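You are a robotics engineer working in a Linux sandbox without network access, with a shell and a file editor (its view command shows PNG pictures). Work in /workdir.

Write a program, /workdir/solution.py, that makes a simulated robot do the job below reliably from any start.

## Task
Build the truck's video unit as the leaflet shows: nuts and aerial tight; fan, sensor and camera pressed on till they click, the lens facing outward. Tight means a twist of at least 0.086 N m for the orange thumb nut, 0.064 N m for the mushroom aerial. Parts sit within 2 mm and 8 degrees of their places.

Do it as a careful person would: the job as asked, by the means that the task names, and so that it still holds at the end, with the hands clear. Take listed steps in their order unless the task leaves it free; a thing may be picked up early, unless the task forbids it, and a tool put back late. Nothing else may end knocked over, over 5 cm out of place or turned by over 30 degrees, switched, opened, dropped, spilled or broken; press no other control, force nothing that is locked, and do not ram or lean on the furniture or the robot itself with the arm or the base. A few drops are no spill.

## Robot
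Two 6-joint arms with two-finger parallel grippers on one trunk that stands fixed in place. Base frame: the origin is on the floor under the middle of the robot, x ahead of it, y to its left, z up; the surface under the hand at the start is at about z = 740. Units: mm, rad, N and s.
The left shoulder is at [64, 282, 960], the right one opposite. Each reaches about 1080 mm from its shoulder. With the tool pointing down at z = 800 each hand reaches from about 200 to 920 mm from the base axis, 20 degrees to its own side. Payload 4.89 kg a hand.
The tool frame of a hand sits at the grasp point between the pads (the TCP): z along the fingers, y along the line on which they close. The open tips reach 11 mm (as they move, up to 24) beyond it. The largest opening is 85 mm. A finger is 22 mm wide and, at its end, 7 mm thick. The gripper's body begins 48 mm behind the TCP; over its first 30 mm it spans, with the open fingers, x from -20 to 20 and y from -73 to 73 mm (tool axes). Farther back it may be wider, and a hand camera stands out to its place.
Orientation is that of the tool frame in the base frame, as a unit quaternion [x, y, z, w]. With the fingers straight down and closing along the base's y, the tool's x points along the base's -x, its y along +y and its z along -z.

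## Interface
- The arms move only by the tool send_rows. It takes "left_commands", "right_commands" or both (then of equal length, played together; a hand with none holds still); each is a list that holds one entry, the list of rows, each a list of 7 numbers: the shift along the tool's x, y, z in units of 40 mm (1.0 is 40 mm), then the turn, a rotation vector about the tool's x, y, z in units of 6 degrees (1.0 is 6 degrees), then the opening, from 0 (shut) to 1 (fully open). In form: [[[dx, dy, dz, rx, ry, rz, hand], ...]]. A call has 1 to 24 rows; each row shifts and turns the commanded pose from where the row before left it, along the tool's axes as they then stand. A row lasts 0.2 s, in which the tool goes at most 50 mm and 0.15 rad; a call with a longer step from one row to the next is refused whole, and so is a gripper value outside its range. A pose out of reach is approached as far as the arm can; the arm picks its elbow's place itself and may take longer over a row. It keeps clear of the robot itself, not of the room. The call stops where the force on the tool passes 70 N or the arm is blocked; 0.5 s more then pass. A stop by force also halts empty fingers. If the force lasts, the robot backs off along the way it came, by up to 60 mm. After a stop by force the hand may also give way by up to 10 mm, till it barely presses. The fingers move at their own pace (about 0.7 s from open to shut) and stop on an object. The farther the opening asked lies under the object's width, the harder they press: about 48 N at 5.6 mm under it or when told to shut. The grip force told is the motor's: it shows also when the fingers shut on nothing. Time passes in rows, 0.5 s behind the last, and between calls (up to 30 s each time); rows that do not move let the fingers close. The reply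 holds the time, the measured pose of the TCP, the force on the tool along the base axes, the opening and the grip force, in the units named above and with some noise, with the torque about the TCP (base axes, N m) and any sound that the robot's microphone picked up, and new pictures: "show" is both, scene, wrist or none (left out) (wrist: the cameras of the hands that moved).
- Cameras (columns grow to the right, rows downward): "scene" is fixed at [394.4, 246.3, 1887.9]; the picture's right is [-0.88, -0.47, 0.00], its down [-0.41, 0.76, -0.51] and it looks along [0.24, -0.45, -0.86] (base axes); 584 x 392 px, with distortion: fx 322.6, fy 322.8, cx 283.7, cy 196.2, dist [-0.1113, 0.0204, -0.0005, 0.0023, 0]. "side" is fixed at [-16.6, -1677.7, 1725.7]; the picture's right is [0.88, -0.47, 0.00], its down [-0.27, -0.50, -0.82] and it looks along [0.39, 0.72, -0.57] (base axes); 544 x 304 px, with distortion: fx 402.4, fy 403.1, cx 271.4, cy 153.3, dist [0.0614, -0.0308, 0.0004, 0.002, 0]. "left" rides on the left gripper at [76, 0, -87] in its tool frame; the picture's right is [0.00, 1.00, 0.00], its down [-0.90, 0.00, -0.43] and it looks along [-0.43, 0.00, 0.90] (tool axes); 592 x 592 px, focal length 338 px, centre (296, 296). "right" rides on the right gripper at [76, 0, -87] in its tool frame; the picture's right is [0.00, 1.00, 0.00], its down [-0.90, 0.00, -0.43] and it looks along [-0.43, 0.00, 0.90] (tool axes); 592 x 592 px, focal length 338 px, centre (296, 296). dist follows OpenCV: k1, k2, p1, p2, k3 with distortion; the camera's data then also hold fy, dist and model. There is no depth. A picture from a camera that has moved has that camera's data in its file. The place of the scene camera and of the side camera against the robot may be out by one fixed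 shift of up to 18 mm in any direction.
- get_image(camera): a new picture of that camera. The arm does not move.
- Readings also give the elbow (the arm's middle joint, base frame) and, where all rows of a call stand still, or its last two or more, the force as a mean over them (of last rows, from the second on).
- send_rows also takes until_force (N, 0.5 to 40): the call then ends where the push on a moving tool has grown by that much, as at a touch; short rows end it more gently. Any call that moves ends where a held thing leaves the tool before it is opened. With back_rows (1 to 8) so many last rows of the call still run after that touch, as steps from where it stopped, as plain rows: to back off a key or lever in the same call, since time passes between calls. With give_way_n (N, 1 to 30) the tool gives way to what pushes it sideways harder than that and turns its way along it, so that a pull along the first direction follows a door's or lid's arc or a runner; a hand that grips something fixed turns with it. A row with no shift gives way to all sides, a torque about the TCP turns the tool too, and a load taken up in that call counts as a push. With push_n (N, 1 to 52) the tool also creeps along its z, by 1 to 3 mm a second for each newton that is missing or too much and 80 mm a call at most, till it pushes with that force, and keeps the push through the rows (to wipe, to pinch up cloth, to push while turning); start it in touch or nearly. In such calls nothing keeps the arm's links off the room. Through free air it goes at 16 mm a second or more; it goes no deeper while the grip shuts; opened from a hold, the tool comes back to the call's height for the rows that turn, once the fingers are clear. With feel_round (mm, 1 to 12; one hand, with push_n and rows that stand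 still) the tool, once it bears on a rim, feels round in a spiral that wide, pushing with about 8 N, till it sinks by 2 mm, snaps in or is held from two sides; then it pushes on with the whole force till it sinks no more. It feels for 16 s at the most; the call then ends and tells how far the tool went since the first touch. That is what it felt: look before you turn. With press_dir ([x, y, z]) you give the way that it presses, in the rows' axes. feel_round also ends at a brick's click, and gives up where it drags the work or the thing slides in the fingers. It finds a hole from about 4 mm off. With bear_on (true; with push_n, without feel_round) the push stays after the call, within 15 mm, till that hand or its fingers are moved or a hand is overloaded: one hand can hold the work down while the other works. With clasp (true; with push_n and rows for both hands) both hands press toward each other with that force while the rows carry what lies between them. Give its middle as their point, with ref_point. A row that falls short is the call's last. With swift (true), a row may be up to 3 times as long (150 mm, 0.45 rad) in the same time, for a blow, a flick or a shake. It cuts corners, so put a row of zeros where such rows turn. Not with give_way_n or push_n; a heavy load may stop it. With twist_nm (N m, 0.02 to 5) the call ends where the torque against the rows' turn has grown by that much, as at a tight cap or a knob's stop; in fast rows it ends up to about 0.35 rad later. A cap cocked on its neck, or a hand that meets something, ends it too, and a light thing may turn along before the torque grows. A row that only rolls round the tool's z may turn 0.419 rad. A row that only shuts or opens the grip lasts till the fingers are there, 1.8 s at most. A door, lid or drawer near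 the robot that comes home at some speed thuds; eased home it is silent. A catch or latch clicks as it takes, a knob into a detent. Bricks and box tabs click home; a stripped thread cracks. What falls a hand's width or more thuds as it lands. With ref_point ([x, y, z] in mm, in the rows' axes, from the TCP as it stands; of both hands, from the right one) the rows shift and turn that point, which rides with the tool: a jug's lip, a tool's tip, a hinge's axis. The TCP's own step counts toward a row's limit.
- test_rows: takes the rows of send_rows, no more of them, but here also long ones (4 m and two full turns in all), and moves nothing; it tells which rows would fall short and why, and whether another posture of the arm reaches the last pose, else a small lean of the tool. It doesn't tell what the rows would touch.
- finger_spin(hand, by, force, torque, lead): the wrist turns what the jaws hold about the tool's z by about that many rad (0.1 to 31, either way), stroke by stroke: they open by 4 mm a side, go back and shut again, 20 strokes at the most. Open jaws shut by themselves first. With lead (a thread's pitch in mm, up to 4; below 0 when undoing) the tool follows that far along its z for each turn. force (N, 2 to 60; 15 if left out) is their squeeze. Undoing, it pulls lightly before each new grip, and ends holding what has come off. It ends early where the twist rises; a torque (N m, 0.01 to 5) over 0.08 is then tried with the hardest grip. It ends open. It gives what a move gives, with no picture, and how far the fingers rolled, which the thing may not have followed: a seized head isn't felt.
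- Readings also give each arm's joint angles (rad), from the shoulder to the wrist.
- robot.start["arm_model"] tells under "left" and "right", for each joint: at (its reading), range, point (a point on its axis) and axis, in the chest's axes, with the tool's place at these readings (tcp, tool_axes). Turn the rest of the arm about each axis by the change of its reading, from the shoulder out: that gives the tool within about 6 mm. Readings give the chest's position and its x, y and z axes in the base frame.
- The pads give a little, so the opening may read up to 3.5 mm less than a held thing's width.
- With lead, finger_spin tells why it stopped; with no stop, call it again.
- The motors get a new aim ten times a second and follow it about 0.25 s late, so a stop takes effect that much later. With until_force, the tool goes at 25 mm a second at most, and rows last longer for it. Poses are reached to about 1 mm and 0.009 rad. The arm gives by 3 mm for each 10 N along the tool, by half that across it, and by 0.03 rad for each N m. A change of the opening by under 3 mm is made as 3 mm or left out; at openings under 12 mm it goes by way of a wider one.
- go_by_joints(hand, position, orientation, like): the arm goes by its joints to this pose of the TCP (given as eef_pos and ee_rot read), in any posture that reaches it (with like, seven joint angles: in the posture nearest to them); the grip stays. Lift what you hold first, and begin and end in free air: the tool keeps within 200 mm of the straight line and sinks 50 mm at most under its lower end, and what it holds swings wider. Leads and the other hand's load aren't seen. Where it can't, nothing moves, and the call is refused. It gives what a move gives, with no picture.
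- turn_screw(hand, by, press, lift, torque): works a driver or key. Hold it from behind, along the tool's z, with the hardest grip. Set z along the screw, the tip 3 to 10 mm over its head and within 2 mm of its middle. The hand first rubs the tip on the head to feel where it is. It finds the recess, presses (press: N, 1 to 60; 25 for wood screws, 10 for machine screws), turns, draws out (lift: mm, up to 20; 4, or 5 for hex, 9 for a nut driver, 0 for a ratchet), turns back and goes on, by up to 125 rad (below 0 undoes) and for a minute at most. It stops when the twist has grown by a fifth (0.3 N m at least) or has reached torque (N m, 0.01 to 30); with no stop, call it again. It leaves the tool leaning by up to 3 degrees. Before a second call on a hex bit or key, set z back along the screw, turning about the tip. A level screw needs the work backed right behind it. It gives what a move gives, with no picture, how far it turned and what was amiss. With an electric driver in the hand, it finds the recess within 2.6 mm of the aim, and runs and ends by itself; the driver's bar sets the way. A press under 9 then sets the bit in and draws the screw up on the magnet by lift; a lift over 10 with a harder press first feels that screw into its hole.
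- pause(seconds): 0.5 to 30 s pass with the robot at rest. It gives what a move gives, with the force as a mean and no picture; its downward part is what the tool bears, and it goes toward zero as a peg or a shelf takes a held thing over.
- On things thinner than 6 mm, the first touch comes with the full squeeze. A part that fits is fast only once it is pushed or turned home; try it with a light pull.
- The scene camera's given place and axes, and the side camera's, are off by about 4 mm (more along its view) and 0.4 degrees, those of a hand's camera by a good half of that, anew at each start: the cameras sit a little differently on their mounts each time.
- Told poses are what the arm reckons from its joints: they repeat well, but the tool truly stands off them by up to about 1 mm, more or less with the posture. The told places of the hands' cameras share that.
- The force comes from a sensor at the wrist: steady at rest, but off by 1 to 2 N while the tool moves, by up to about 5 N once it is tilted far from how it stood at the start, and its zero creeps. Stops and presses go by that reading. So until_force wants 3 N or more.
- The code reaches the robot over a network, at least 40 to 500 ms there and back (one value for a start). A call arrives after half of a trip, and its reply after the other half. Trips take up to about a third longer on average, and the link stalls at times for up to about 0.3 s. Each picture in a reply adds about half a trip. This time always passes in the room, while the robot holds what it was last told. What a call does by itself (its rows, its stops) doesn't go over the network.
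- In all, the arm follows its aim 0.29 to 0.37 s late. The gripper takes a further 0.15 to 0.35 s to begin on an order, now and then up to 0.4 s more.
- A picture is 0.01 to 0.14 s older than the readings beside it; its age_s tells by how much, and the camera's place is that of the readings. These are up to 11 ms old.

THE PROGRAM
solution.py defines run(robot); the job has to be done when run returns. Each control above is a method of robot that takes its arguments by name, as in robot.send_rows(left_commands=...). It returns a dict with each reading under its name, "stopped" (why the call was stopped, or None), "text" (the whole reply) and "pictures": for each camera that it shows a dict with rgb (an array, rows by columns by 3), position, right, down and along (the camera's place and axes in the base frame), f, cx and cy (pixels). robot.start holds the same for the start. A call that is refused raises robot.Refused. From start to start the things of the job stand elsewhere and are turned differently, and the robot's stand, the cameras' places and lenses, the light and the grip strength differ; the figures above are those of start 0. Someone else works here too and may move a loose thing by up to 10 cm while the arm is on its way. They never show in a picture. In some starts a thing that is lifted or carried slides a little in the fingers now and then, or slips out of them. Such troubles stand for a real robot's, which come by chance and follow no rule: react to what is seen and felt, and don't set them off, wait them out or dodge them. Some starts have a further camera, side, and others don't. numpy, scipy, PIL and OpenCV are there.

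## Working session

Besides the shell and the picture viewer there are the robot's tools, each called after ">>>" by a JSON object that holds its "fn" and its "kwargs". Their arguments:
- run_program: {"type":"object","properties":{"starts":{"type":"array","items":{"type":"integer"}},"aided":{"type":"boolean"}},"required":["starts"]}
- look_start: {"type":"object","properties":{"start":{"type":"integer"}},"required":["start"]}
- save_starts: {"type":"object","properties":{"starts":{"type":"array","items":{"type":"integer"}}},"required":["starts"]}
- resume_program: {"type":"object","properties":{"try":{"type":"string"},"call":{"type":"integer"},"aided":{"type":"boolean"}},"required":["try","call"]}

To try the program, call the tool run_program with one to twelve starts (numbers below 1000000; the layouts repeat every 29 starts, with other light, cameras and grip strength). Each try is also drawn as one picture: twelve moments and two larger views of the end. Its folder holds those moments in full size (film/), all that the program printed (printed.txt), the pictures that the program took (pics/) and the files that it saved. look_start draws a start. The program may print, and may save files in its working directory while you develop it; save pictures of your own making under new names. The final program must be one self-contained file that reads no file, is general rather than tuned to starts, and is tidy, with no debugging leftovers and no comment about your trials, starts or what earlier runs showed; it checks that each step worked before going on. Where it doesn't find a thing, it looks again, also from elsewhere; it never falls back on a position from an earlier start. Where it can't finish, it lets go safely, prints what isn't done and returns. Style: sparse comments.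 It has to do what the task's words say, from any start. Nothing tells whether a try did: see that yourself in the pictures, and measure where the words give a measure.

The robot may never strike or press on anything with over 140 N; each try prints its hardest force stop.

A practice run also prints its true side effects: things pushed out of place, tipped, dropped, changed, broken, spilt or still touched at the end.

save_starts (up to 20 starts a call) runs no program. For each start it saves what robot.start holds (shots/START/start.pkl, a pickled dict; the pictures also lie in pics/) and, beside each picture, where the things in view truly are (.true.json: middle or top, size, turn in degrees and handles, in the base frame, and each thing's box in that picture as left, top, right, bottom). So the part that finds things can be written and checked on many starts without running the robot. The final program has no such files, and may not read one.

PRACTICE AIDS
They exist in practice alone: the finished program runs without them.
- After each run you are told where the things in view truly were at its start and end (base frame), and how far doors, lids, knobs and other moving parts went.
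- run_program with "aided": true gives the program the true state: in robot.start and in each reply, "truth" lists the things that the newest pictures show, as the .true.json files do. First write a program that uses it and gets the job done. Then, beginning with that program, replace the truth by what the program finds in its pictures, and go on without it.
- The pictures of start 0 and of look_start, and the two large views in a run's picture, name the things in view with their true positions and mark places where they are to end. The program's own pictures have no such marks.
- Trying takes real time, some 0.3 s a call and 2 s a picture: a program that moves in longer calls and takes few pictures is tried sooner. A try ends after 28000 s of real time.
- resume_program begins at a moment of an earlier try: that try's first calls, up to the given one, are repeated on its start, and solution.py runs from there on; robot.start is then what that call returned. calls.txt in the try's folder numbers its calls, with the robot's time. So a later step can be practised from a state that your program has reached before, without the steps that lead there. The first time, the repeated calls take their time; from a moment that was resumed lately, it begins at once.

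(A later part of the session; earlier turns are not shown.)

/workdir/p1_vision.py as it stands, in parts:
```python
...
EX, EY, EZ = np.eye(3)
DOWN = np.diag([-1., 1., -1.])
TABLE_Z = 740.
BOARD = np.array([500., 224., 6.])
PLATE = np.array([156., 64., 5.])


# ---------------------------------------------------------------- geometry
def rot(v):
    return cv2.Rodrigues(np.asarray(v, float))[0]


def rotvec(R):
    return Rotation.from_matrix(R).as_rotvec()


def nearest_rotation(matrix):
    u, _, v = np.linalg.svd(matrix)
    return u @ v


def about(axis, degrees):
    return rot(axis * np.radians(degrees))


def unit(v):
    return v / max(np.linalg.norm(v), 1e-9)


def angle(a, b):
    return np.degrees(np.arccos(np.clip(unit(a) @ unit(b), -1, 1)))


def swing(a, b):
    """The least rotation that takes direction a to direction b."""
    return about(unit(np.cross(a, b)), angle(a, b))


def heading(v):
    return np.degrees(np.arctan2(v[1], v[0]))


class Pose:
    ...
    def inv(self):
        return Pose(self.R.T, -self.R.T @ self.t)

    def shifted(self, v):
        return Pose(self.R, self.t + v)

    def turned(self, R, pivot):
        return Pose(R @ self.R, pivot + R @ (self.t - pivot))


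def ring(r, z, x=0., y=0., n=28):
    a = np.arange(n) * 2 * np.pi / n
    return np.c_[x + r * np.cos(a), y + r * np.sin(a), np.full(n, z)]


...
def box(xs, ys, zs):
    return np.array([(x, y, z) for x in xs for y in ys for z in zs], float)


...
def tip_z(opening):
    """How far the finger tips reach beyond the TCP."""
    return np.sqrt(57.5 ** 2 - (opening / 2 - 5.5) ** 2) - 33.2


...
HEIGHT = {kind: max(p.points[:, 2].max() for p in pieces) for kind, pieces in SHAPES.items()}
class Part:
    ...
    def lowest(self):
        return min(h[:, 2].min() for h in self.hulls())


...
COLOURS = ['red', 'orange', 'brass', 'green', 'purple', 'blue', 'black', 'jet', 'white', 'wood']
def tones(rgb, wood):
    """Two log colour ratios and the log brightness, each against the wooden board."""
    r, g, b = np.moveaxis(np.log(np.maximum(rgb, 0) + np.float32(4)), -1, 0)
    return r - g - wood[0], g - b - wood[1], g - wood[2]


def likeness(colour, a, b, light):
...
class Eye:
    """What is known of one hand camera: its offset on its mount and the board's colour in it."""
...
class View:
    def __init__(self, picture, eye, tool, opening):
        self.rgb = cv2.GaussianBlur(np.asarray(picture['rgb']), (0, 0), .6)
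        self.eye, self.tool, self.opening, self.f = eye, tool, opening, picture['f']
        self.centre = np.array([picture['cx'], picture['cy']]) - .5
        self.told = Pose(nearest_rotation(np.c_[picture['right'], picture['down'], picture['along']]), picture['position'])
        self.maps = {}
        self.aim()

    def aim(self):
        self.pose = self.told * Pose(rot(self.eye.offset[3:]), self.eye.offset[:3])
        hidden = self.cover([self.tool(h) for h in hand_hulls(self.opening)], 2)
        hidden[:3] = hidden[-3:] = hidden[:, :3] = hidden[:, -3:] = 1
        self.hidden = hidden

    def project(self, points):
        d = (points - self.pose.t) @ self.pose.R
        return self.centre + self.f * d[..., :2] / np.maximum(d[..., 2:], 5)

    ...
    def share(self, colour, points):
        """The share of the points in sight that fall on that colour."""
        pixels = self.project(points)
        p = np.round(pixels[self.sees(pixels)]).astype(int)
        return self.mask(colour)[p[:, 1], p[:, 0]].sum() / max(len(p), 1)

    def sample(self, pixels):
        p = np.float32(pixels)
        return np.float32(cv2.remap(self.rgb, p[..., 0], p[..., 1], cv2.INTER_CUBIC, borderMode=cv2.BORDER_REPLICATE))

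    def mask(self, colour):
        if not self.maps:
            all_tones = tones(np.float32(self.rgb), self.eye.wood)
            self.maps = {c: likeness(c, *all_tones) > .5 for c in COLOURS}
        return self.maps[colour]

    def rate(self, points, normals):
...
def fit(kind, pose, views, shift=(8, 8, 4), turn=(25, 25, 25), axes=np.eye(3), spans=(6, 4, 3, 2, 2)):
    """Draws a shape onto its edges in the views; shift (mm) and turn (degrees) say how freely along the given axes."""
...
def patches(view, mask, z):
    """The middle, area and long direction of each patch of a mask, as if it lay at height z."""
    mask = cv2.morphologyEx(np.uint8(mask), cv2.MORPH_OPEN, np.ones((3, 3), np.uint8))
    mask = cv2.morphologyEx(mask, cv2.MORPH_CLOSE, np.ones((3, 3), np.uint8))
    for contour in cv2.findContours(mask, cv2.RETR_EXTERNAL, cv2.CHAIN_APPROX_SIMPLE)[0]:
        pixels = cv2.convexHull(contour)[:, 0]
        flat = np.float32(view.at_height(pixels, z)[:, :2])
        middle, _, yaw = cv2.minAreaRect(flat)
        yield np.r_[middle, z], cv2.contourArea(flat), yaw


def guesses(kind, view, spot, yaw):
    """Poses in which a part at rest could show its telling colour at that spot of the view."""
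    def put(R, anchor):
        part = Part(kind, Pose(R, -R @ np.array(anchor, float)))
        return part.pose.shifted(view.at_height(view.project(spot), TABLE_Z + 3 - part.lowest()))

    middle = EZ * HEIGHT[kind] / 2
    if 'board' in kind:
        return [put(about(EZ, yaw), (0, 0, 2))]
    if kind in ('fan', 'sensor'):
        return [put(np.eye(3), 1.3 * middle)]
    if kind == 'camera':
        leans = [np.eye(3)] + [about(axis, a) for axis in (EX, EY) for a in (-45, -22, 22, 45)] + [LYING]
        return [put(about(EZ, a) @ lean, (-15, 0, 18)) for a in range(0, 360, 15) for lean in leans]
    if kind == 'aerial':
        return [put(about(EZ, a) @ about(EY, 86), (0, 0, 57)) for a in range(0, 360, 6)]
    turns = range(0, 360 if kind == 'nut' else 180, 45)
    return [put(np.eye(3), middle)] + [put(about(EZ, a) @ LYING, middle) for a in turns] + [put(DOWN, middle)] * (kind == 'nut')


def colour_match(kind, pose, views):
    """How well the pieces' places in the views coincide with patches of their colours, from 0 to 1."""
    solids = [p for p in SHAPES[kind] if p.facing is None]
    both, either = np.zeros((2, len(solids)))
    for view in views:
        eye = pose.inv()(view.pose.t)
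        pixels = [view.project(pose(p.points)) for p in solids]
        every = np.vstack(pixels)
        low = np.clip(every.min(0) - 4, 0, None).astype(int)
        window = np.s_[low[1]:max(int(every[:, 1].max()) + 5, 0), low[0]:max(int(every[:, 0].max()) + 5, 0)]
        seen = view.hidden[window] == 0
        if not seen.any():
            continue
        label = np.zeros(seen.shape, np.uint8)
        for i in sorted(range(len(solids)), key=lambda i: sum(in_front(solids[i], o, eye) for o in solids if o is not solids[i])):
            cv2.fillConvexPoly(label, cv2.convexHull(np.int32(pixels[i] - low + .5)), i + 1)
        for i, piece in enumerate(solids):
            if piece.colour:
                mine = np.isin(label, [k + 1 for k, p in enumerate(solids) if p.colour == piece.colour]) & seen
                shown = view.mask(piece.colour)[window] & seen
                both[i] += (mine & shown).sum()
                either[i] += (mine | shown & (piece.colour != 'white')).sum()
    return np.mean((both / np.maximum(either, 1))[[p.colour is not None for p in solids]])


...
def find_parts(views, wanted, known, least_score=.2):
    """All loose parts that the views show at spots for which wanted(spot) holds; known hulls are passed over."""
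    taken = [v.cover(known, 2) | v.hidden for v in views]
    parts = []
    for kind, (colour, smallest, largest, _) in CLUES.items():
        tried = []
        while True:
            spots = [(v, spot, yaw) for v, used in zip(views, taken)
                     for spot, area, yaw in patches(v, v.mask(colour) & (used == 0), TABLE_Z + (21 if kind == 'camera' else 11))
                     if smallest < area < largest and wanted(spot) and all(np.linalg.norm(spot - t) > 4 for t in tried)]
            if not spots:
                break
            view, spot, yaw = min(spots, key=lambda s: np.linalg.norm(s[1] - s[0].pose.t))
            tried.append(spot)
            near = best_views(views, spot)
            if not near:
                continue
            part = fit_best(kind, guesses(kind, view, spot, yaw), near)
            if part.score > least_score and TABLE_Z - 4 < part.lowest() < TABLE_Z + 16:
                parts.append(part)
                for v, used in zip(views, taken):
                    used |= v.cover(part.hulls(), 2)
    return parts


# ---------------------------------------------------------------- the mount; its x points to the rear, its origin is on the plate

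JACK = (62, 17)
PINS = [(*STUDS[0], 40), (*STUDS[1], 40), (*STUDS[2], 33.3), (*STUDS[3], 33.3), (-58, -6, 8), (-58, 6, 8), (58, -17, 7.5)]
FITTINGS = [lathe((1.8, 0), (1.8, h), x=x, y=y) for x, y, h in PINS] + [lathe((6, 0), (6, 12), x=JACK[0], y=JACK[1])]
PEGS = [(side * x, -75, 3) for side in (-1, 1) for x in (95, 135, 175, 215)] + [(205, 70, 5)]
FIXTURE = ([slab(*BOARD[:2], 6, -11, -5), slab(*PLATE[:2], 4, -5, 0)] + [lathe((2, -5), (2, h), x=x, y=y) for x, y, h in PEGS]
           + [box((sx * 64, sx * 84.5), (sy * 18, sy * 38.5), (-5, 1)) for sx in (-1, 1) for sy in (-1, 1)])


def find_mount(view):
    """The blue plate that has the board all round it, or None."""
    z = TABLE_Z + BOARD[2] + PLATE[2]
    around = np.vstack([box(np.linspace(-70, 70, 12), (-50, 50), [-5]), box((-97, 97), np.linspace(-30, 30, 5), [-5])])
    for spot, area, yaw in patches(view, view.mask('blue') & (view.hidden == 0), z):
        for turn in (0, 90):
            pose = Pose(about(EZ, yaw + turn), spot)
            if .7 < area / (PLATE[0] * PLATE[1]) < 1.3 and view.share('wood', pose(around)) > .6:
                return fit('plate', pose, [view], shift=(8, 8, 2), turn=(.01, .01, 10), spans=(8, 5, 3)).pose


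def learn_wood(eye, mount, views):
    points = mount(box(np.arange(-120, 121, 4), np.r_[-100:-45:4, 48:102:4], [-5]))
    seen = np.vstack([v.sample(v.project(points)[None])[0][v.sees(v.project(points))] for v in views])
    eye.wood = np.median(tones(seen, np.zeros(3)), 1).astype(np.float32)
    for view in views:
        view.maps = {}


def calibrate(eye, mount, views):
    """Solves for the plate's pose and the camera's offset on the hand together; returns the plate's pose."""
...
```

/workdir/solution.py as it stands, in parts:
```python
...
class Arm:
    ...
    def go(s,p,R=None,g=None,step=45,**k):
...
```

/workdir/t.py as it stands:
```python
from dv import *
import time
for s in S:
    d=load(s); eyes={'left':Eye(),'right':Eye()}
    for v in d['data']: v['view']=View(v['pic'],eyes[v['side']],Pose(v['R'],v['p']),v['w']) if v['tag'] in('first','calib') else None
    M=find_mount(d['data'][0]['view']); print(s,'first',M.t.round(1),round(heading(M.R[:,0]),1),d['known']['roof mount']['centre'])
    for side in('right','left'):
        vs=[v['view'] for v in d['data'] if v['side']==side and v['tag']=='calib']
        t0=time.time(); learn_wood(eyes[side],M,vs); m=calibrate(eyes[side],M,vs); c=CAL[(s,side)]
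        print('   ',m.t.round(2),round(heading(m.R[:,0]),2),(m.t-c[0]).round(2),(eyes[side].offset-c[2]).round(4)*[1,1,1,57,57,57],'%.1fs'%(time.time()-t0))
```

```bash
cd /workdir && python - <<'E'
s=open('p1_vision.py').read()
def rep(a,b):
    global s
    assert s.count(a)==1,(s.count(a),a)
    s=s.replace(a,b)
rep("""        middle, _, yaw = cv2.minAreaRect(flat)
        yield np.r_[middle, z], cv2.contourArea(flat), yaw
""","""        middle, size, yaw = cv2.minAreaRect(flat)
        yield np.r_[middle, z], cv2.contourArea(flat), yaw + 90 * (size[1] > size[0])
""")
rep("""        for turn in (0, 90):
            pose = Pose(about(EZ, yaw + turn), spot)
            if .7 < area / (PLATE[0] * PLATE[1]) < 1.3 and view.share('wood', pose(around)) > .6:
                return fit('plate', pose, [view], shift=(8, 8, 2), turn=(.01, .01, 10), spans=(8, 5, 3)).pose
""","""        pose = Pose(about(EZ, yaw), spot)
        if .75 < area / (PLATE[0] * PLATE[1]) < 1.3 and view.share('wood', pose(around)) > .6:
            return fit('plate', pose, [view], shift=(8, 8, 2), turn=(.01, .01, 10), spans=(8, 5, 3)).pose
""")
open('p1_vision.py','w').write(s)
E
python t.py 2>&1 | grep -v '^   ' 
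cat > p2_arm.py <<'E'


# ---------------------------------------------------------------- the arms

class Trouble(Exception):
    """A step went wrong in a way that a fresh look may mend."""


class Arm:
    def __init__(self, robot, side):
        self.robot, self.side, self.sign, self.eye = robot, side, 1 if side == 'left' else -1, Eye()
        model = robot.start['arm_model'][side]
        chest = Pose(np.transpose(robot.start['chest axes']), robot.start['chest position'])
        self.used = np.any(model['axis'], axis=1)
        self.zero, self.limits = np.array(model['at'])[self.used], np.array(model['range'])[self.used]
        self.pivots, self.axes = chest(model['point'])[self.used], (model['axis'] @ chest.R.T)[self.used]
        self.tool_at_zero = chest * Pose(nearest_rotation(np.transpose(model['tool_axes'])), model['tcp'])
        self.read(robot.start)
        self.aim, self.grip = self.pose, min(self.opening, 85)

    def read(self, reply):
        def value(name):
            return np.array(reply[f'{self.side}_{name}'], float)

        self.pose = Pose(Rotation.from_quat(value('ee_rot')).as_matrix(), value('eef_pos'))
        self.opening, self.force, self.joints = float(value('opening')), value('contact_force'), value('joint angles')[self.used]
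        self.reply = reply
        return reply

    def forward(self, joints):
        link, pivots, axes = Pose(np.eye(3), np.zeros(3)), [], []
        for pivot, axis, turn in zip(self.pivots, self.axes, joints - self.zero):
            pivots.append(link(pivot))
            axes.append(link.R @ axis)
            R = rot(unit(axis) * turn)
            link = link * Pose(R, pivot - R @ pivot)
        return link * self.tool_at_zero, np.array(pivots), np.array(axes)

    def solve(self, pose):
        """Joint angles for the pose in the present posture, with some room to the limits and the table, or None."""
        joints = self.zero.copy()
        joints[5] += np.radians(heading(self.tool_at_zero.R.T @ pose.R[:, 0]))
        for _ in range(25):
            tool, pivots, axes = self.forward(joints)
            error = np.r_[pose.t - tool.t, 300 * rotvec(pose.R @ tool.R.T)]
            if np.linalg.norm(error) < .5:
                joints[5] = (joints[5] + np.pi) % (2 * np.pi) - np.pi
                room = np.minimum(joints - self.limits[:, 0], self.limits[:, 1] - joints)
                return joints if room.min() > .12 and pivots[:, 2].min() > TABLE_Z + 100 else None
            J = np.vstack([np.cross(axes, tool.t - pivots).T, 300 * axes.T])
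            step = np.linalg.solve(J.T @ J + 20 * np.eye(6), J.T @ error)
            joints += step * min(1, .5 / abs(step).max())
            joints[2] = max(joints[2], .1)

    def within_reach(self, pose):
        """The pose, drawn toward the shoulder as far as needed."""
        inward = unit((self.pivots[0] - pose.t) * [1, 1, 0])
        return next((p for p in (pose.shifted(inward * d) for d in range(0, 200, 8)) if self.solve(p) is not None), pose)

    def rows(self, target, pace):
        start = self.aim
        tilt = rotvec(swing(start.R[:, 2], target.R[:, 2]))
        roll = np.radians(heading(start.R.T @ rot(-tilt) @ target.R[:, 0]))
        if abs(roll) > .1 and (goal := self.solve(target)) is not None:
            roll += 2 * np.pi * np.round((goal[5] - self.joints[5] - roll) / (2 * np.pi))
        way = target.t - start.t
        count = int(np.ceil(max(np.linalg.norm(way) / pace, (np.linalg.norm(tilt) + abs(roll)) / .145, 1)))
        turns = [rot(tilt * s) @ start.R @ rot(EZ * roll * s) for s in np.linspace(0, 1, count + 1)]
        return [np.r_[a.T @ way / count / 40, rotvec(a.T @ b) / np.radians(6), self.grip / 85].tolist() for a, b in zip(turns, turns[1:])]

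    def send(self, rows, **options):
        return self.read(self.robot.send_rows(**{f'{self.side}_commands': [rows]}, **options))

    def move(self, target, opening=None, pace=45, until=None):
        """Goes straight to the target; with until (N) it may end at a touch, and tells whether it did."""
        self.grip = self.grip if opening is None else min(opening, 85)
        rows = self.rows(target, pace)
        for i in range(0, len(rows), 24):
            stopped = self.send(rows[i:i + 24], **({'until_force': until} if until else {}))['stopped']
            if stopped:
                self.aim = self.pose
                if until:
                    return True
                raise Trouble(f'the {self.side} arm was stopped: {stopped}')
        self.aim = target if np.linalg.norm(self.pose.t - target.t) < 5 else self.pose
        return False

    def lower(self, depth, until):
        return self.move(self.aim.shifted(-EZ * depth), pace=4, until=until)

    def rise(self, height):
        self.move(self.aim.shifted(EZ * height), pace=20)

    def settle(self, target, point=np.zeros(3), within=.35):
        """Goes to the target and trims until that point of the tool is in its place."""
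        self.move(target)
        for _ in range(6):
            miss = target(point) - self.pose(point)
            if np.hypot(*miss[:2]) < within and abs(miss[2]) < 1:
                break
            self.move(self.aim.shifted(.9 * miss))

    def jaws(self, opening):
        self.grip = min(opening, 85)
        self.send([[0.] * 6 + [self.grip / 85]])

    def act(self, reply):
        """Takes in the reply of a call that moved the arm by its own feel."""
        self.read(reply)
        self.aim = self.pose
        return reply

    def look(self):
        self.read(self.robot.pause(seconds=.5))
        return View(self.robot.get_image(camera=self.side)['pictures'][self.side], self.eye, self.pose, self.opening)


# ---------------------------------------------------------------- room for the hand

def hand_points(shut, opened):
    """Points on the hand's lower outside while it closes from one opening to the other."""
    w, far, t = shut / 2 + .5, opened / 2, tip_z(shut)
    half = np.vstack([box(np.linspace(-11, 11, 7), np.linspace(w, far + 7, 4), [t]),
                      box((-11, 11), (w, far + 7), t - np.array([6, 13, 21, 30])),
                      box((-8, 0, 8), [far + 12.5], (t - 6, t - 22)),
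                      box((-15, 0, 15), far + np.array([2, 15, 30]), [t - 40]),
                      box((-19, 19), (20, 42, 62 + .13 * opened), [-57]),
                      box((-56, 60, 84), [20], [-80]), [[94, 20, -101]]])
    return np.vstack([half, half * [1, -1, 1], ring(38, -100, n=8), ring(50, -180, n=8)])


class Room:
    """Heights of the known things on a millimetre grid, and what the pictures tell of anything else."""

    def __init__(self, mount, hulls, views):
        self.mount, self.views, self.origin = mount, views, mount.t[:2] - 500
        self.table = mount.t[2] - PLATE[2] - BOARD[2]
        heights = np.full((1000, 1000), self.table, np.float32)
        for h in sorted(hulls, key=lambda h: h[:, 2].max()):
            cv2.fillConvexPoly(heights, cv2.convexHull(np.int32((h[:, :2] - self.origin) * 8)), float(h[:, 2].max()), shift=3)
        self.heights = [cv2.dilate(heights, cv2.getStructuringElement(cv2.MORPH_ELLIPSE, (n, n))) for n in (3, 9)]

    def height(self, points, wide=False):
        cell = np.clip(np.round(points[..., :2] - self.origin), 0, 999).astype(int)
        return self.heights[wide][cell[..., 1], cell[..., 0]]

    def gap(self, points, wide=False):
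        return (points[..., 2] - self.height(points, wide)).min(-1)

    def risk(self, points):
        """How far the points stray into what no picture has shown empty, or toward the leaflet behind the board."""
        up = points[..., 2] - self.table
        shown = np.zeros(up.shape, bool)
        for view in self.views:
            pixels = np.clip(view.project(points), 0, len(view.bare) - 1).astype(int)
            shown |= view.bare[pixels[..., 1], pixels[..., 0]]
        beyond_board = (abs(self.mount.inv()(points)[..., :2]) > BOARD[:2] / 2).any(-1)
        doubt = (~shown & beyond_board) * np.interp(up, (30, 50, 110, 140), (1, .4, .2, 0))
        return doubt.sum(-1) + np.maximum(points[..., 0] - self.mount.t[0] - 150 - .45 * up, 0).max(-1) / 2


# ---------------------------------------------------------------- grasps

# width between the pads, the closing axes, the points that the pads should cover, and how low on the part the tips may go
Grip = namedtuple('Grip', 'width axes contact floor')
Grasp = namedtuple('Grasp', 'pose grip axis cost')
AROUND = ring(1, 0, n=36)
SPARE = 7  # how much wider than a part the jaws open


def side_grip(width, low, high, floor):
    return Grip(width, AROUND, box([0], [0], np.linspace(low, high, 6)), floor)


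def end_grip(length):
    return Grip(length, [EZ, -EZ], ring(3.5, length / 2, n=6), None)


def block_grips(width, high):
    return [Grip(width, [EY, -EY], box((-6, 6), [0], (6, high)), 4), Grip(width, [EX, -EX], box([0], (-6, 6), (6, high)), 4)]


GRIPS = {
    'grommet': [side_grip(11.5, 3, 9, 1.3), end_grip(10)],
    'standoff': [side_grip(10, 5, 13, 2.5), end_grip(14)],
    'nut': [side_grip(16, 5, 19, 12.5), end_grip(20)],
    'aerial': [side_grip(22, 52, 63, 49), side_grip(8, 22, 32, None)],
    'fan': [side_grip(32, 4, 10, 1.5)],
    'sensor': [side_grip(24, 3.5, 8, 1.3)],
    'camera': [Grip(24, [EY, -EY], box((-6, 6), [0], (12, 24)), 6)],
    'green board': block_grips(18, 11),
    'purple board': block_grips(24, 11),
}


def tool_axes(closing, pointing):
    pointing = unit(pointing - closing * (closing @ pointing))
    return np.c_[np.cross(closing, pointing), closing, pointing]


def plan_grasp(arm, part, room, shun, leans=(0, 8, -8, 16, -16, 28, -28)):
    """The best way for this arm to take the part, or None; shun holds closing directions that have failed."""
    upright = angle(part.axis, EZ) < 50
    options = []
    for grip in GRIPS[part.kind]:
        contact = part.pose(grip.contact)
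        points, tip = hand_points(grip.width, grip.width + SPARE), tip_z(grip.width)
        for axis in grip.axes:
            closing = part.pose.R @ axis
            if abs(closing[2]) > .62:
                continue
            square = [tool_axes(closing, -part.axis)] if upright and grip.floor else []
            for R in square + [about(closing, lean) @ tool_axes(closing, -EZ) for lean in leans]:
                proper = bool(square) and angle(R[:, 2], -part.axis) < 1
                for aside in (0, 6, -6):
                    depth = (contact @ R[:, 2]).max() - contact.mean(0) @ R[:, 2] + min(.45 * grip.width + 2, 7)
                    pose = Pose(R, contact.mean(0) + R @ [aside, 0, depth - tip])
                    if square or 'board' in part.kind:
                        low = part.pose.inv()(pose(points[:28]))[:, 2].min()
                        pose = pose.shifted(R[:, 2] * min(low - grip.floor, 0))
                    for _ in range(2):
                        pose = pose.shifted(-R[:, 2] * max(1.1 - room.gap(pose(points)), 0) / -R[2, 2])
                    local = pose.inv()(contact)
                    cover = np.clip(np.minimum(tip - local[:, 2], 11.5 - abs(local[:, 0])) / 2.5, 0, 1).mean()
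                    cover = min(cover * (2.2 if part.kind == 'nut' and upright else 1), 1)
                    if cover > .3 and room.gap(pose(points)) > .5:
                        cost = (25 * (1 - cover) + .12 * angle(R[:, 2], -EZ) + .5 * abs(aside) + 6 * (grip.floor is None)
                                + 7 * (upright and not (proper and aside == 0)) - .6 * min(room.gap(pose(points), wide=True), 0)
                                + .015 * angle(R[:, 0], -EX) + sum(10 * abs(closing @ s) ** 4 for s in shun))
                        options.append((Grasp(pose, grip, axis, cost), pose(points)))
    if not options:
        return None
    risks = room.risk(np.array([p for _, p in options]))
    ranked = sorted((g._replace(cost=g.cost + r) for (g, _), r in zip(options, risks)), key=lambda g: g.cost)
    return next((g for g in ranked if arm.solve(g.pose) is not None), None)
E
```

```text
0 first [710.8  50.4 748.8] 90.0 [715.0, 55.0, 768.0]
3 first [715.7  52.6 749. ] 90.2 [715.0, 55.0, 768.0]
6 first [616.1  49.6 748.4] 90.1 [615.0, 55.0, 768.0]
12 first [763.   56.3 750.8] 90.1 [765.0, 55.0, 768.0]
13 first [663.9  56.  749.2] 90.0 [665.0, 55.0, 768.0]
16 first [765.   55.3 750.7] 90.4 [765.0, 55.0, 768.0]
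19 first [712.8  55.9 750.2] 90.1 [715.0, 55.0, 768.0]
20 first [718.5  56.2 752.3] 89.9 [715.0, 55.0, 768.0]
21 first [765.8  58.9 751.8] 90.1 [765.0, 55.0, 768.0]
26 first [663.7  52.6 752.7] 89.8 [665.0, 55.0, 768.0]
```

```bash
cd /workdir && python - <<'E'
s=open('p1_vision.py').read()
def rep(a,b):
    global s
    assert s.count(a)==1,(s.count(a),a)
    s=s.replace(a,b)
rep("""    def mask(self, colour):
        if not self.maps:
            all_tones = tones(np.float32(self.rgb), self.eye.wood)
            self.maps = {c: likeness(c, *all_tones) > .5 for c in COLOURS}
        return self.maps[colour]
""","""    def mask(self, colour, where=np.s_[:]):
        if self.bits is None:
            all_tones = tones(np.float32(self.rgb), self.eye.wood)
            self.bits = sum(np.uint16(likeness(c, *all_tones) > .5) << i for i, c in enumerate(COLOURS))
        return self.bits[where] & (1 << COLOURS.index(colour)) > 0
""")
rep("self.maps = {}\n        self.aim()","self.bits = self.bare = None\n        self.aim()")
rep("view.maps = {}","view.bits = None")
rep("self.mask(colour)[p[:, 1], p[:, 0]]","self.mask(colour, (p[:, 1], p[:, 0]))")
rep("view.mask(piece.colour)[window]","view.mask(piece.colour, window)")
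rep("""                for v, used in zip(views, taken):
                    used |= v.cover(part.hulls(), 2)
    return parts
""","""                for v, used in zip(views, taken):
                    used |= v.cover(part.hulls(), 2)
    for view, used in zip(views, taken):
        view.bare = (view.mask('wood') | view.mask('white') | (used > 0)) & (view.hidden == 0)
    return parts


def square_up(part, views):
    \"\"\"Turns a board's frame so that the heat sink's fins run along its y, or the coil's print along its x.\"\"\"
    s = np.arange(-8, 8.1, .25)
    top = part.pose(box(s, s, [HEIGHT[part.kind]])).reshape(len(s), len(s), 3)
    lead = 0
    for view in views:
        grey = view.sample(view.project(top)).mean(2)
        grey /= grey.mean()
        if part.kind == 'purple board':
            lead += np.diff(grey, axis=0).var() - np.diff(grey, axis=1).var()
        else:
            ink = np.maximum(grey - 1.15 * np.median(grey), 0)
            lead += np.cov(s, aweights=ink.sum(1) + 1e-6) - np.cov(s, aweights=ink.sum(0) + 1e-6)
    if lead < 0:
        part.pose = part.pose * Pose(about(EZ, 90), np.zeros(3))
""")
rep("""                parts.append(part)
""","""                if 'board' in kind:
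                    square_up(part, near)
                parts.append(part)
""")
open('p1_vision.py','w').write(s)
s=open('p2_arm.py').read()
rep("""        for _ in range(25):
""","""        stretched = 0
        for _ in range(25):
""")
rep("""            joints[2] = max(joints[2], .1)
""","""            stretched += joints[2] < .1
            joints[2] = max(joints[2], .1)
            if stretched > 2:
                return None
""")
open('p2_arm.py','w').write(s)
E
cat > p3_job.py <<'E'


# ---------------------------------------------------------------- the job

# where a part goes on the mount, how high its underside ends, and how high it first meets its pin
Step = namedtuple('Step', 'kind x y seat entry')
STEPS = ([Step('grommet', x, y, 0, h) for x, y, h in PINS[:4]] + [Step('green board', 0, 0, 10, 40)]
         + [Step('standoff', x, y, 12, h) for x, y, h in PINS[:4]] + [Step('purple board', 0, 0, 26, 40)]
         + [Step('nut', x, y, 28, h) for x, y, h in PINS[:2]]
         + [Step('fan', 0, 0, 38, 46), Step('camera', -58, 0, 0, 8), Step('sensor', 58, -17, 0, 7.5), Step('aerial', *JACK, 4, 12)])
TIGHT = {'nut': .086, 'aerial': .064}
CLICKS = ('fan', 'camera', 'sensor')
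SPACERS = ('grommet', 'standoff')
SLANT_TIP = {'grommet': -1, 'standoff': 0, 'nut': 10, 'aerial': 51}  # where along a lying part the leaning finger tips go
CLEAR = 56  # height over the plate at which things are carried


class Job:
    def __init__(self, robot):
        self.robot = robot
        self.arms = {side: Arm(robot, side) for side in ('left', 'right')}
        self.arm = self.mount = self.held = None
        self.plate_z, self.surveyed, self.close = {}, {}, []
        self.loose, self.placed, self.failed = [], [], []
        self.searches = 0

    # ---- moving about

    def park(self, arm):
        arm.move(Pose(arm.aim.R, np.r_[arm.aim.t[:2], max(arm.aim.t[2], 900)]))
        arm.move(Pose(DOWN, [430, 430 * arm.sign, 1050]))

    def use(self, side):
        arm = self.arms[side]
        if arm is not self.arm:
            self.park(self.arms['left' if side == 'right' else 'right'])
            self.arm = arm
            if side in self.plate_z:
                self.mount.t[2] = self.plate_z[side]
        return arm

    def aloft(self, tool):
        """The pose, raised until hand and load pass over the whole unit."""
        points = [hand_points(0, 85)] + (self.held.hulls() if self.held else [])
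        return tool.shifted(EZ * max(self.mount.t[2] + CLEAR - tool(np.vstack(points))[:, 2].min(), 0))

    def travel(self, target, opening=None):
        """Up, across, and to a halt at or above the target."""
        arm, start, end = self.arm, self.aloft(self.arm.aim), self.aloft(target)
        if start.t[2] > arm.aim.t[2] + 2:
            arm.move(start, pace=25)
        arm.move(end, opening)

    def look_from(self, tool):
        self.travel(self.arm.within_reach(tool), None if self.held else 85)
        return self.arm.look()

    def mounted(self):
        return [self.mount(h) for h in FITTINGS + [h for p in self.placed for h in p.hulls()]]

    def room(self, without=None):
        hulls = [self.mount(h) for h in FIXTURE] + self.mounted() + [h for p in self.loose if p is not without for h in p.hulls()]
        return Room(self.mount, hulls, [v for views in self.surveyed.values() for v in views] + self.close)

    # ---- looking

    def locate_mount(self):
        arm = self.use('right')
        for x, y in ((620, -20), (520, 60), (720, 60), (620, -200), (600, 200)):
            arm.move(arm.within_reach(Pose(DOWN, [x, y, 1060])), 85)
            self.mount = find_mount(arm.look())
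            if self.mount:
                return
        raise Trouble('the mount was not found')

    def get_bearings(self, side):
        arm = self.use(side)
        views = []
        for R in (about(EZ, -75), about(EY, -22), np.eye(3), about(EX, -22 * arm.sign), about(EZ, 75)):
            R = R @ DOWN
            views.append(self.look_from(Pose(R, self.mount.t - R @ (LENS + 190 * unit(np.array([-.26, 0, .97]))))))
        learn_wood(arm.eye, self.mount, views)
        self.mount = calibrate(arm.eye, self.mount, views)
        self.plate_z[side] = self.mount.t[2]
        self.survey([(-60, 60), (-60, 200), (70, 200), (70, 60)], views[2:3])

    def survey(self, places, views=(), yaw=0):
        """Looks over this arm's half of the work and notes the loose parts."""
        arm, centre = self.arm, self.mount.t
        views = list(views) + [self.look_from(Pose(about(EZ, yaw) @ DOWN, centre + [x, y * arm.sign, 140])) for x, y in places]
        self.surveyed[arm.side] = views
        self.note(find_parts(views, self.in_bounds, self.mounted()))

    def in_bounds(self, spot):
        x, y, _ = spot - self.mount.t
        return -300 < x < 200 and abs(y) < 420

    def note(self, parts):
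        for part in parts:
            self.loose = [p for p in self.loose if np.linalg.norm(p.middle - part.middle) > (20 if p.kind == part.kind else 6)] + [part]

    def search(self):
        """Another survey, from new places each time."""
        self.searches += 1
        shift, yaw = [(0, 0), (-45, 30), (25, -30), (-100, 0)][self.searches % 4]
        self.use(self.arm.side if self.searches % 2 else 'left' if self.arm.side == 'right' else 'right')
        self.survey([(x + shift, y) for x, y in ((-70, 20), (-70, 170), (-70, 300), (60, 300), (60, 170), (60, 20))], yaw=yaw)

    def inspect(self, spot):
        """Two close views of a spot; what they show there replaces what was known."""
        arm = self.arm
        for yaw in np.array([0, 45, 90, 135]) * arm.sign:
            R = about(EZ, -yaw) @ DOWN
            over = np.r_[spot[:2], self.mount.t[2] + 95]
            poses = [Pose(R, over - R @ [x, y, 0]) for x, y in ((68, 0), (0, 30 * arm.sign))]
            if all(arm.solve(p) is not None and p.t[0] < self.mount.t[0] + 175 for p in poses):
                break
        self.close = [self.look_from(p) for p in poses]
        self.loose = [p for p in self.loose if np.hypot(*(p.middle - spot)[:2]) > 45]
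        found = find_parts(self.close, lambda s: self.in_bounds(s) and np.hypot(*(s - spot)[:2]) < 130, self.mounted())
        self.note(found)
        return found

    def locate(self, kind):
        """A loose part of that kind, just seen from close by."""
        def bother(part):
            far_side = (part.middle[1] > 0) != (self.arm.side == 'left')
            return far_side + 3 * len(self.shunned(part)) + 10 * max(.4 - part.score, 0) + 2 * (angle(part.axis, EZ) > 20)

        for _ in range(12):
            known = [p for p in self.loose if p.kind == kind]
            if not known:
                self.search()
                continue
            part = min(known, key=bother)
            if abs(part.middle[1]) > 60 and np.hypot(*(part.middle - self.arm.pivots[0])[:2]) > 780:
                self.use('left' if part.middle[1] > 0 else 'right')
            seen = [p for p in self.inspect(part.middle) if p.kind == kind and np.hypot(*(p.middle - part.middle)[:2]) < 35]
            if seen:
                return min(seen, key=lambda p: np.linalg.norm(p.middle - part.middle))
        raise Trouble(f'no {kind} was found')

    def shunned(self, part):
        return [closing for spot, closing in self.failed if np.linalg.norm(spot - part.middle) < 12]

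    def check_hold(self, view):
        """Measures how the part sits in the hand."""
        kind, tool = self.held.kind, self.arm.pose
        seen = fit(kind, tool * self.held.pose, [view], shift=(3, .5, .3), turn=(1, 4, 1), axes=tool.R, spans=(8, 5, 3, 2, 2))
        seen.pose = tool.inv() * seen.pose
        self.held = seen

    def check_mount(self, view):
        seen = fit('plate', self.mount, [view], shift=(5, 5, .05), turn=(.01, .01, 3), spans=(10, 6, 3, 2))
        self.mount = seen.pose
        return seen

    # ---- taking and setting down

    def take(self, part):
        grasp = plan_grasp(self.arm, part, self.room(without=part), self.shunned(part))
        if grasp is None:
            self.failed.append((part.middle, EZ))
            raise Trouble(f'no way to take the {part.kind}')
        self.failed.append((part.middle, grasp.pose.R[:, 1]))
        arm, room = self.arm, self.room()
        points = hand_points(grasp.grip.width, grasp.grip.width + SPARE)
        drop = max(4 - room.gap(grasp.pose(points), wide=True), 4 + max(h[:, 2].max() for h in part.hulls()) - grasp.pose(points)[:, 2].min())
        self.travel(grasp.pose, grasp.grip.width + SPARE)
        arm.settle(grasp.pose.shifted(EZ * drop), EZ * 24, within=.6)
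        self.close_on(part, grasp, drop)
        self.failed.pop()
        self.loose.remove(part)

    def close_on(self, part, grasp, drop):
        arm = self.arm
        if arm.lower(drop, until=4):
            if arm.pose.t[2] > grasp.pose.t[2] + 2.5:
                raise Trouble(f'the fingers met something over the {part.kind}')
            arm.rise(.8)
        arm.jaws(0)
        if not -4 < arm.opening - grasp.grip.width < 1.5:
            raise Trouble(f'the fingers did not get the {part.kind}')
        pose = arm.pose.inv() * part.pose
        middle, closing = pose(grasp.grip.contact.mean(0)), pose.R @ grasp.axis
        self.held = Part(part.kind, pose.turned(swing(closing, EY * np.sign(closing[1])), middle).shifted(-EY * middle[1]))
        self.grasp = grasp

    def let_go(self):
        self.arm.jaws(self.grasp.grip.width + SPARE)
        self.held = None

    def free_place(self, attitude, holds):
        """A pose on the open board for the held part in that attitude, with room for the hand in each of the holds."""
        arm, room, kind, grip = self.arm, self.room(), self.held.kind, self.grasp.grip
        level = room.table + BOARD[2]
        spots = self.mount(box(np.arange(-220, 221, 10), np.arange(-80, 81, 10), [-PLATE[2]]))
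        wish = self.mount.t + [-10, 150 * arm.sign, 0]
        spots = spots[np.argsort(np.linalg.norm(spots - wish, axis=1))]
        hand = hand_points(grip.width, grip.width + SPARE)
        for radius in (grip.width / 2 + 28, grip.width / 2 + 14):
            disc = np.vstack([ring(r, 0, n=int(r)) for r in np.arange(4, radius, 5)])
            for spot in spots[(abs(room.height(spots[:, None] + disc, wide=True) - level) < .5).all(1)][::3]:
                places = []
                for yaw in range(0, 360, 30):
                    part = Part(kind, Pose(about(EZ, yaw) @ attitude, spot))
                    part.pose.t += np.r_[(spot - part.pose(grip.contact.mean(0)))[:2], level - part.lowest()]
                    tools = [part.pose * h.inv() for h in holds]
                    points = np.vstack([t(hand) for t in tools] + part.hulls())
                    under = room.height(points, wide=True)
                    if ((under < level + .5) | (points[:, 2] > under + 8)).all() and room.risk(points) < .5:
                        places.append((angle(tools[0].R[:, 0], arm.pose.R[:, 0]), yaw, part.pose, tools))
                for _, _, pose, tools in sorted(places):
                    if all(arm.solve(t) is not None and arm.solve(self.aloft(t)) is not None for t in tools):
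                        return pose
        raise Trouble('no free place on the board')

    def set_down(self, place):
        """Lowers the held part till it touches the board, opens, and returns the part as it then rests."""
        arm = self.arm
        self.travel(place * self.held.pose.inv())
        self.check_hold(arm.look())
        arm.move((place * self.held.pose.inv()).shifted(EZ * 8), pace=25)
        if not arm.lower(14, until=3):
            raise Trouble('the board was not felt')
        part = Part(self.held.kind, arm.pose * self.held.pose, 1.)
        part.pose.t[2] = place.t[2]
        self.let_go()
        return part

    def level_attitude(self, lean):
        """The held part's rotation with its axis that far from upright, the jaws level and the hand above."""
        axis = self.held.axis
        across = EY if abs(axis[1]) < .5 else EX
        ups = [about(across, a) @ axis for a in (lean, -lean)]
        up = min(ups, key=lambda u: u[2])
        return swing(DOWN @ up, EZ) @ DOWN @ self.held.pose.R

    def slant(self):
        """Lays the part down and takes it again with the hand leaning toward its top, so that it can be stood up."""
        arm, held, grip = self.arm, self.held, self.grasp.grip
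        lying = self.level_attitude(86 if held.kind == 'aerial' else 90)
        side = np.sign(held.axis[0])
        lean = np.radians(40 if side > 0 else 50)
        axis = np.array([side * np.cos(lean), 0, -np.sin(lean)])
        up = np.array([-side * np.sin(lean), 0, -np.cos(lean)])
        hold = Pose(swing(held.axis, axis) @ held.pose.R,
                    EZ * tip_z(grip.width) - axis * SLANT_TIP[held.kind] - up * (11 * np.sin(lean) + 1.2 - grip.width / 2))
        part = self.set_down(self.free_place(lying, [held.pose, hold]))
        self.loose.append(part)
        tool = part.pose * hold.inv()
        arm.rise(3)
        arm.settle(tool.shifted(EZ * 3), EZ * 24, within=.6)
        self.close_on(part, self.grasp._replace(pose=tool), 3)
        self.loose.remove(part)

    def fetch(self, kind):
        """Ends with a part of that kind in the hand, held so that it can go onto its pin."""
        for _ in range(6):
            self.take(self.locate(kind))
            if kind in SPACERS and (self.arm.pose.R @ self.held.axis)[2] < .5 and self.held.axis[0] < 0:
                self.held.pose = self.held.pose * Pose(DOWN, EZ * HEIGHT[kind])
            tilt = angle(self.arm.pose.R @ self.held.axis, EZ)
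            sideways = self.grasp.grip is GRIPS[kind][0]
            if tilt > 50 and kind in SLANT_TIP and sideways and abs(tilt - 90) < 15:
                self.slant()
                if kind in SPACERS:
                    return
                tilt = 0
            elif tilt < 50 and self.well_held():
                return
            self.loose.append(self.set_down(self.free_place(self.level_attitude(0 if tilt < 50 else 90), [self.held.pose])))
        raise Trouble(f'the {kind} could not be taken the right way up')

    def well_held(self):
        kind, grip = self.held.kind, self.grasp.grip
        tips = self.held.pose.inv()(hand_points(grip.width, grip.width)[:28])
        if grip.floor is None or not -1.2 < tips[:, 2].min() - grip.floor < 3:
            return False
        aside = abs(self.held.pose(grip.contact.mean(0))[0])
        return angle(self.held.axis, -EZ) < 3 and aside < 1.5 if kind in TIGHT else angle(self.held.axis, -EZ) < 20

    # ---- fitting

    def seat_for(self, step):
        """The held part's pose on the mount (in the mount's frame), and how far short of it the fingers must stop."""
        arm, room, width = self.arm, self.room(), self.grasp.grip.width
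        hand, options = hand_points(width, width + SPARE), []
        for yaw in [0] if step.kind == 'camera' else [0, 180] if 'board' in step.kind else range(0, 360, 15):
            seat = Pose(about(EZ, yaw), [step.x, step.y, step.seat])
            tool = self.mount * seat * self.held.pose.inv()
            if arm.solve(tool) is not None and arm.solve(self.aloft(tool)) is not None:
                short = max(.8 - room.gap(tool(hand)), 0)
                tool = tool.shifted(EZ * short)
                cost = short - .3 * min(room.gap(tool(hand), wide=True), 0) + room.risk(tool(hand)) + .01 * angle(tool.R[:, 0], arm.pose.R[:, 0])
                options.append((cost, yaw, seat, short))
        if not options:
            raise Trouble(f'the place of the {step.kind} is out of reach')
        return min(options)[2:]

    def height(self):
        """The height of the held part's underside over the plate."""
        return self.arm.pose(self.held.pose.t)[2] - self.mount.t[2]

    def thread_on(self, step):
        """Brings the held part onto its pin; returns how far short of the seat it has to be let go."""
        arm = self.arm
        seat, short = self.seat_for(step)
        tool = self.aloft(self.mount * seat * self.held.pose.inv())
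        over = unit(tool.R @ [-.2, 0, 1])
        sight = tool(LENS) + over * (self.mount.t[2] - tool(LENS)[2]) / over[2] * (over[2] > -.9)
        view = self.look_from(tool.shifted((self.mount.t - sight) * [1, 1, 0]))
        self.check_mount(view)
        self.check_hold(view)
        hover = (self.mount * seat * self.held.pose.inv()).shifted(EZ * (step.entry - step.seat + 3))
        self.travel(hover)
        arm.settle(hover, self.held.pose.t)
        if arm.lower(8, until=4) and self.height() > step.entry - 2.5:
            self.feel()
        return seat, short

    def feel(self):
        arm = self.arm
        arm.act(arm.send([[0.] * 6 + [0.]] * 2, push_n=8, feel_round=3, press_dir=(arm.pose.R.T @ -EZ).tolist()))

    def install(self, step):
        arm = None
        self.fetch(step.kind)
        arm = self.arm
        seat, short = self.thread_on(step)
        if step.kind in TIGHT:
            arm.lower(self.height() - step.seat + 2, until=5)
            for _ in range(4):
                arm.act(self.robot.finger_spin(hand=arm.side, by=12, force=30, torque=1.3 * TIGHT[step.kind], lead=2))
                if self.height() < step.seat + 1: break
        elif step.kind in CLICKS:
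            arm.lower(self.height() - step.seat + 2, until=5)
            for f in (15, 30, 48):
                arm.act(arm.send([[0.] * 6 + [0.]] * 4, push_n=f, press_dir=(arm.pose.R.T @ -EZ).tolist()))
        else:
            arm.lower(self.height() - step.seat - short + (2 if short < 1 else 0), until=12)
        self.height()
        self.let_go()
        self.placed.append(Part(step.kind, seat))
        self.travel(arm.aim, self.grasp.grip.width + SPARE)
        self.look_from(Pose(DOWN, self.mount.t + [step.y + 30, -step.x, 90]))

    def recover(self):
        arm = self.arm
        arm.aim = arm.pose
        if arm.opening > 3 and arm.grip == 0:
            arm.jaws(arm.opening + SPARE)
        self.held = None
        self.travel(arm.aim)

    def build(self):
        self.locate_mount()
        for side in ('right', 'left'):
            self.get_bearings(side)
        for step in STEPS:
            for _ in range(3):
                try:
                    self.install(step)
                    break
                except Trouble as trouble:
                    print(trouble)
                    self.recover()
        self.park(self.arm)


def run(robot):
    Job(robot).build()
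E
python - <<'E'
s=open('/workdir/p1_vision.py').read()
s=s.replace("PLATE = np.array([156., 64., 5.])\n","PLATE = np.array([156., 64., 5.])\nLENS = np.array([76., 0., -87.])\n")
open('/workdir/p1_vision.py','w').write(s)
E
cat > dev.py <<'E'


# ======== DEV ONLY ========
import pickle, time, traceback, sys, os
np.set_printoptions(precision=2, suppress=True, linewidth=200)
LOG = None
def log(*a):
    print(*a, file=LOG, flush=True)
def fmt(x):
    if isinstance(x, Pose): return 'P(%.1f %.1f %.1f|z%s h%.0f)' % (*x.t, np.round(x.R[:, 2], 2), heading(x.R[:, 0]))
    if isinstance(x, Part): return '<%s %.1f %.1f %.1f ax%s s%.2f low%.1f>' % (x.kind, *x.middle, np.round(x.axis, 2), x.score, x.lowest())
    if isinstance(x, Grasp): return 'G(%s w%g cost%.1f)' % (fmt(x.pose), x.grip.width, x.cost)
    if isinstance(x, Step): return 'Step%s' % (tuple(x),)
    if isinstance(x, (list, tuple)): return '[' + ', '.join(fmt(y) for y in x[:20]) + ']'
    if isinstance(x, (float, np.floating)): return '%.2f' % x
    if isinstance(x, (View, Room, Arm)): return type(x).__name__
    if isinstance(x, np.ndarray): return str(x).replace('\n', '')
    return str(x)
class Proxy:
    def __init__(s, r): s.r = r; s.start = r.start; s.Refused = r.Refused; s.n = BASE; s.truth = []; s.t = 0
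    def __getattr__(s, name):
        def call(**k):
            o = getattr(s.r, name)(**k); s.n += 1; s.t = o.get('t', s.t)
            if 'truth' in o and name == 'get_image': s.truth = o['truth']
            side = k.get('hand') or k.get('camera') or ('left' if 'left_commands' in k else 'right' if 'right_commands' in k else JOB.arm.side if JOB.arm else 'right')
            if name == 'get_image':
                log('      #%d picture %s' % (s.n, side))
                PICS.append(dict(n=s.n, side=side, pic={a: b for a, b in o['pictures'][side].items() if a != 'rgb'}, truth=o.get('truth'), tool=(JOB.arm.pose.R, JOB.arm.pose.t), w=JOB.arm.opening,
                                 eye=(JOB.arm.eye.offset, JOB.arm.eye.wood), held=JOB.held and (JOB.held.kind, JOB.held.pose.R, JOB.held.pose.t), mount=JOB.mount and (JOB.mount.R, JOB.mount.t.copy()), ctx=list(STACK)))
            elif name != 'pause':
                kk = {a: (len(b[0]) if 'commands' in a else b) for a, b in k.items() if a != 'press_dir'}
                extra = [l for l in o['text'].split('\n') if not l.startswith(('left_', 'right_', 't:', 'chest')) and l.strip()]
                log('      #%d t%.1f %s %s -> %s F%s w%.1f %s' % (s.n, s.t, '' if name == 'send_rows' else name, ' '.join('%s=%s' % (a.replace('_commands', ''), b) for a, b in kk.items()), o[side + '_eef_pos'], o[side + '_contact_force'], o[side + '_opening'], ' | '.join(extra)[:600]))
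            return o
        return call
STACK = []; PICS = []; BASE = 0; JOB = None
def trace(owner, name, after=None):
    f = getattr(owner, name) if isinstance(owner, type) else owner[name]
    def g(*a, **k):
        if name == 'install': checkpoint()
        log(' ' * len(STACK) + '>', name, fmt([x for x in a if not isinstance(x, (Job, Arm, Room, View))]) if name != 'find_parts' else '')
        STACK.append(name)
        try: r = f(*a, **k)
        except Trouble as e:
            if not hasattr(e, 'told'): log('!!! TROUBLE', e); e.told = 1
            raise
        finally: STACK.pop()
        x = after(a[0], r) if after else '' if r is None else fmt(r)
        if x: log(' ' * len(STACK) + '<', name, x)
        return r
    setattr(owner, name, g) if isinstance(owner, type) else owner.__setitem__(name, g)
def near_truth(job, p):
    T = [t for t in job.robot.truth if p.kind.split()[0] in t['name']]
    if not T: return ''
    t = min(T, key=lambda t: np.linalg.norm(p.middle - t['centre']))
    return ' truth %s tilt %s yaw %s' % (t['centre'], t['tilt'], t['yaw'])
def checkpoint():
    r = JOB.robot
    def slim(v):
        w = object.__new__(View); w.__dict__ = dict(v.__dict__, rgb=None, bits=None, hidden=None); return w
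    d = dict(JOB.__dict__, robot=None, close=[], surveyed={k: [slim(v) for v in vs] for k, vs in JOB.surveyed.items()})
    for a in JOB.arms.values(): a.robot = None; a.reply = None
    import zlib, io
    b = io.BytesIO(); P = pickle.Pickler(b)
    def enc(x):
        if isinstance(x, (Pose, Part, Arm, Eye, View)): return {'__c': type(x).__name__, 'id': id(x), 'd': enc(x.__dict__)}
        if isinstance(x, (Grasp, Step, Grip)): return None
        if isinstance(x, dict): return {k: enc(v) for k, v in x.items()}
        if isinstance(x, (list, tuple)): return [enc(v) for v in x]
        return x
    open('ck_%d.z' % r.n, 'wb').write(zlib.compress(pickle.dumps(enc(d)), 1))
    for a in JOB.arms.values(): a.robot = r
    pickle.dump(PICS, open('pics.pkl', 'wb'))
    log('CHECKPOINT call', r.n, 'placed', len(JOB.placed), 'cpu %.0f' % time.process_time())
def restore(path, robot):
    import zlib
    seen = {}
    def dec(x):
        if isinstance(x, dict) and '__c' in x:
            if x['id'] not in seen:
                seen[x['id']] = o = object.__new__(globals()[x['__c']]); o.__dict__ = dec(x['d'])
            return seen[x['id']]
        if isinstance(x, dict): return {k: dec(v) for k, v in x.items()}
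        if isinstance(x, list): return [dec(v) for v in x]
        return x
    job = object.__new__(Job); job.__dict__ = dec(pickle.loads(zlib.decompress(open(path, 'rb').read())))
    job.robot = robot
    for a in job.arms.values(): a.robot = robot
    return job
for n in TRACED:
    if hasattr(Job, n): trace(Job, n)
trace(Job, 'locate', lambda j, r: fmt(r) + near_truth(j, r))
trace(Job, 'check_hold', lambda j, r: fmt(j.held) + ' ' + fmt(r))
trace(Job, 'close_on', lambda j, r: fmt(j.held))
trace(Job, 'check_mount', lambda j, r: fmt(j.mount) + ' yaw %.2f s%.2f' % (heading(j.mount.R[:, 0]), r.score))
trace(globals(), 'plan_grasp'); trace(globals(), 'find_parts')
def run(robot):
    global LOG, JOB, BASE
    LOG = open('log.txt', 'w')
    if RESUME: BASE = int(RESUME.split('ck_')[1][:-2])
    p = Proxy(robot)
    try:
        if RESUME:
            JOB = restore(RESUME, p); JOB.locate_mount = lambda: None; JOB.get_bearings = lambda s: None
            del STEPS[:len(JOB.placed)]
        else: JOB = Job(p)
        del STEPS[STOP:]
        JOB.build()
    except Exception:
        log(traceback.format_exc()); print(traceback.format_exc()[-600:])
    pickle.dump(PICS, open('pics.pkl', 'wb'))
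    print('placed', len(JOB.placed), 'cpu %.0f' % time.process_time())
E
cat > build.sh <<'E'
#!/bin/bash
# build.sh [STOP] [RESUME]   |  build.sh final
cd /workdir
cat p1_vision.py p2_arm.py p3_job.py > core.py
if [ "$1" = final ]; then cp core.py solution.py; exit; fi
{ cat core.py; echo "STOP=${1:-99}; RESUME='${2}'"; echo "TRACED='install fetch take slant set_down free_place seat_for thread_on feel height inspect search let_go recover get_bearings press tighten verify seated slide_down'.split()"; cat dev.py; } > solution.py
python -c "import ast;ast.parse(open('solution.py').read())"
E
chmod +x build.sh; ./build.sh 5
```

```text
(no output)
```

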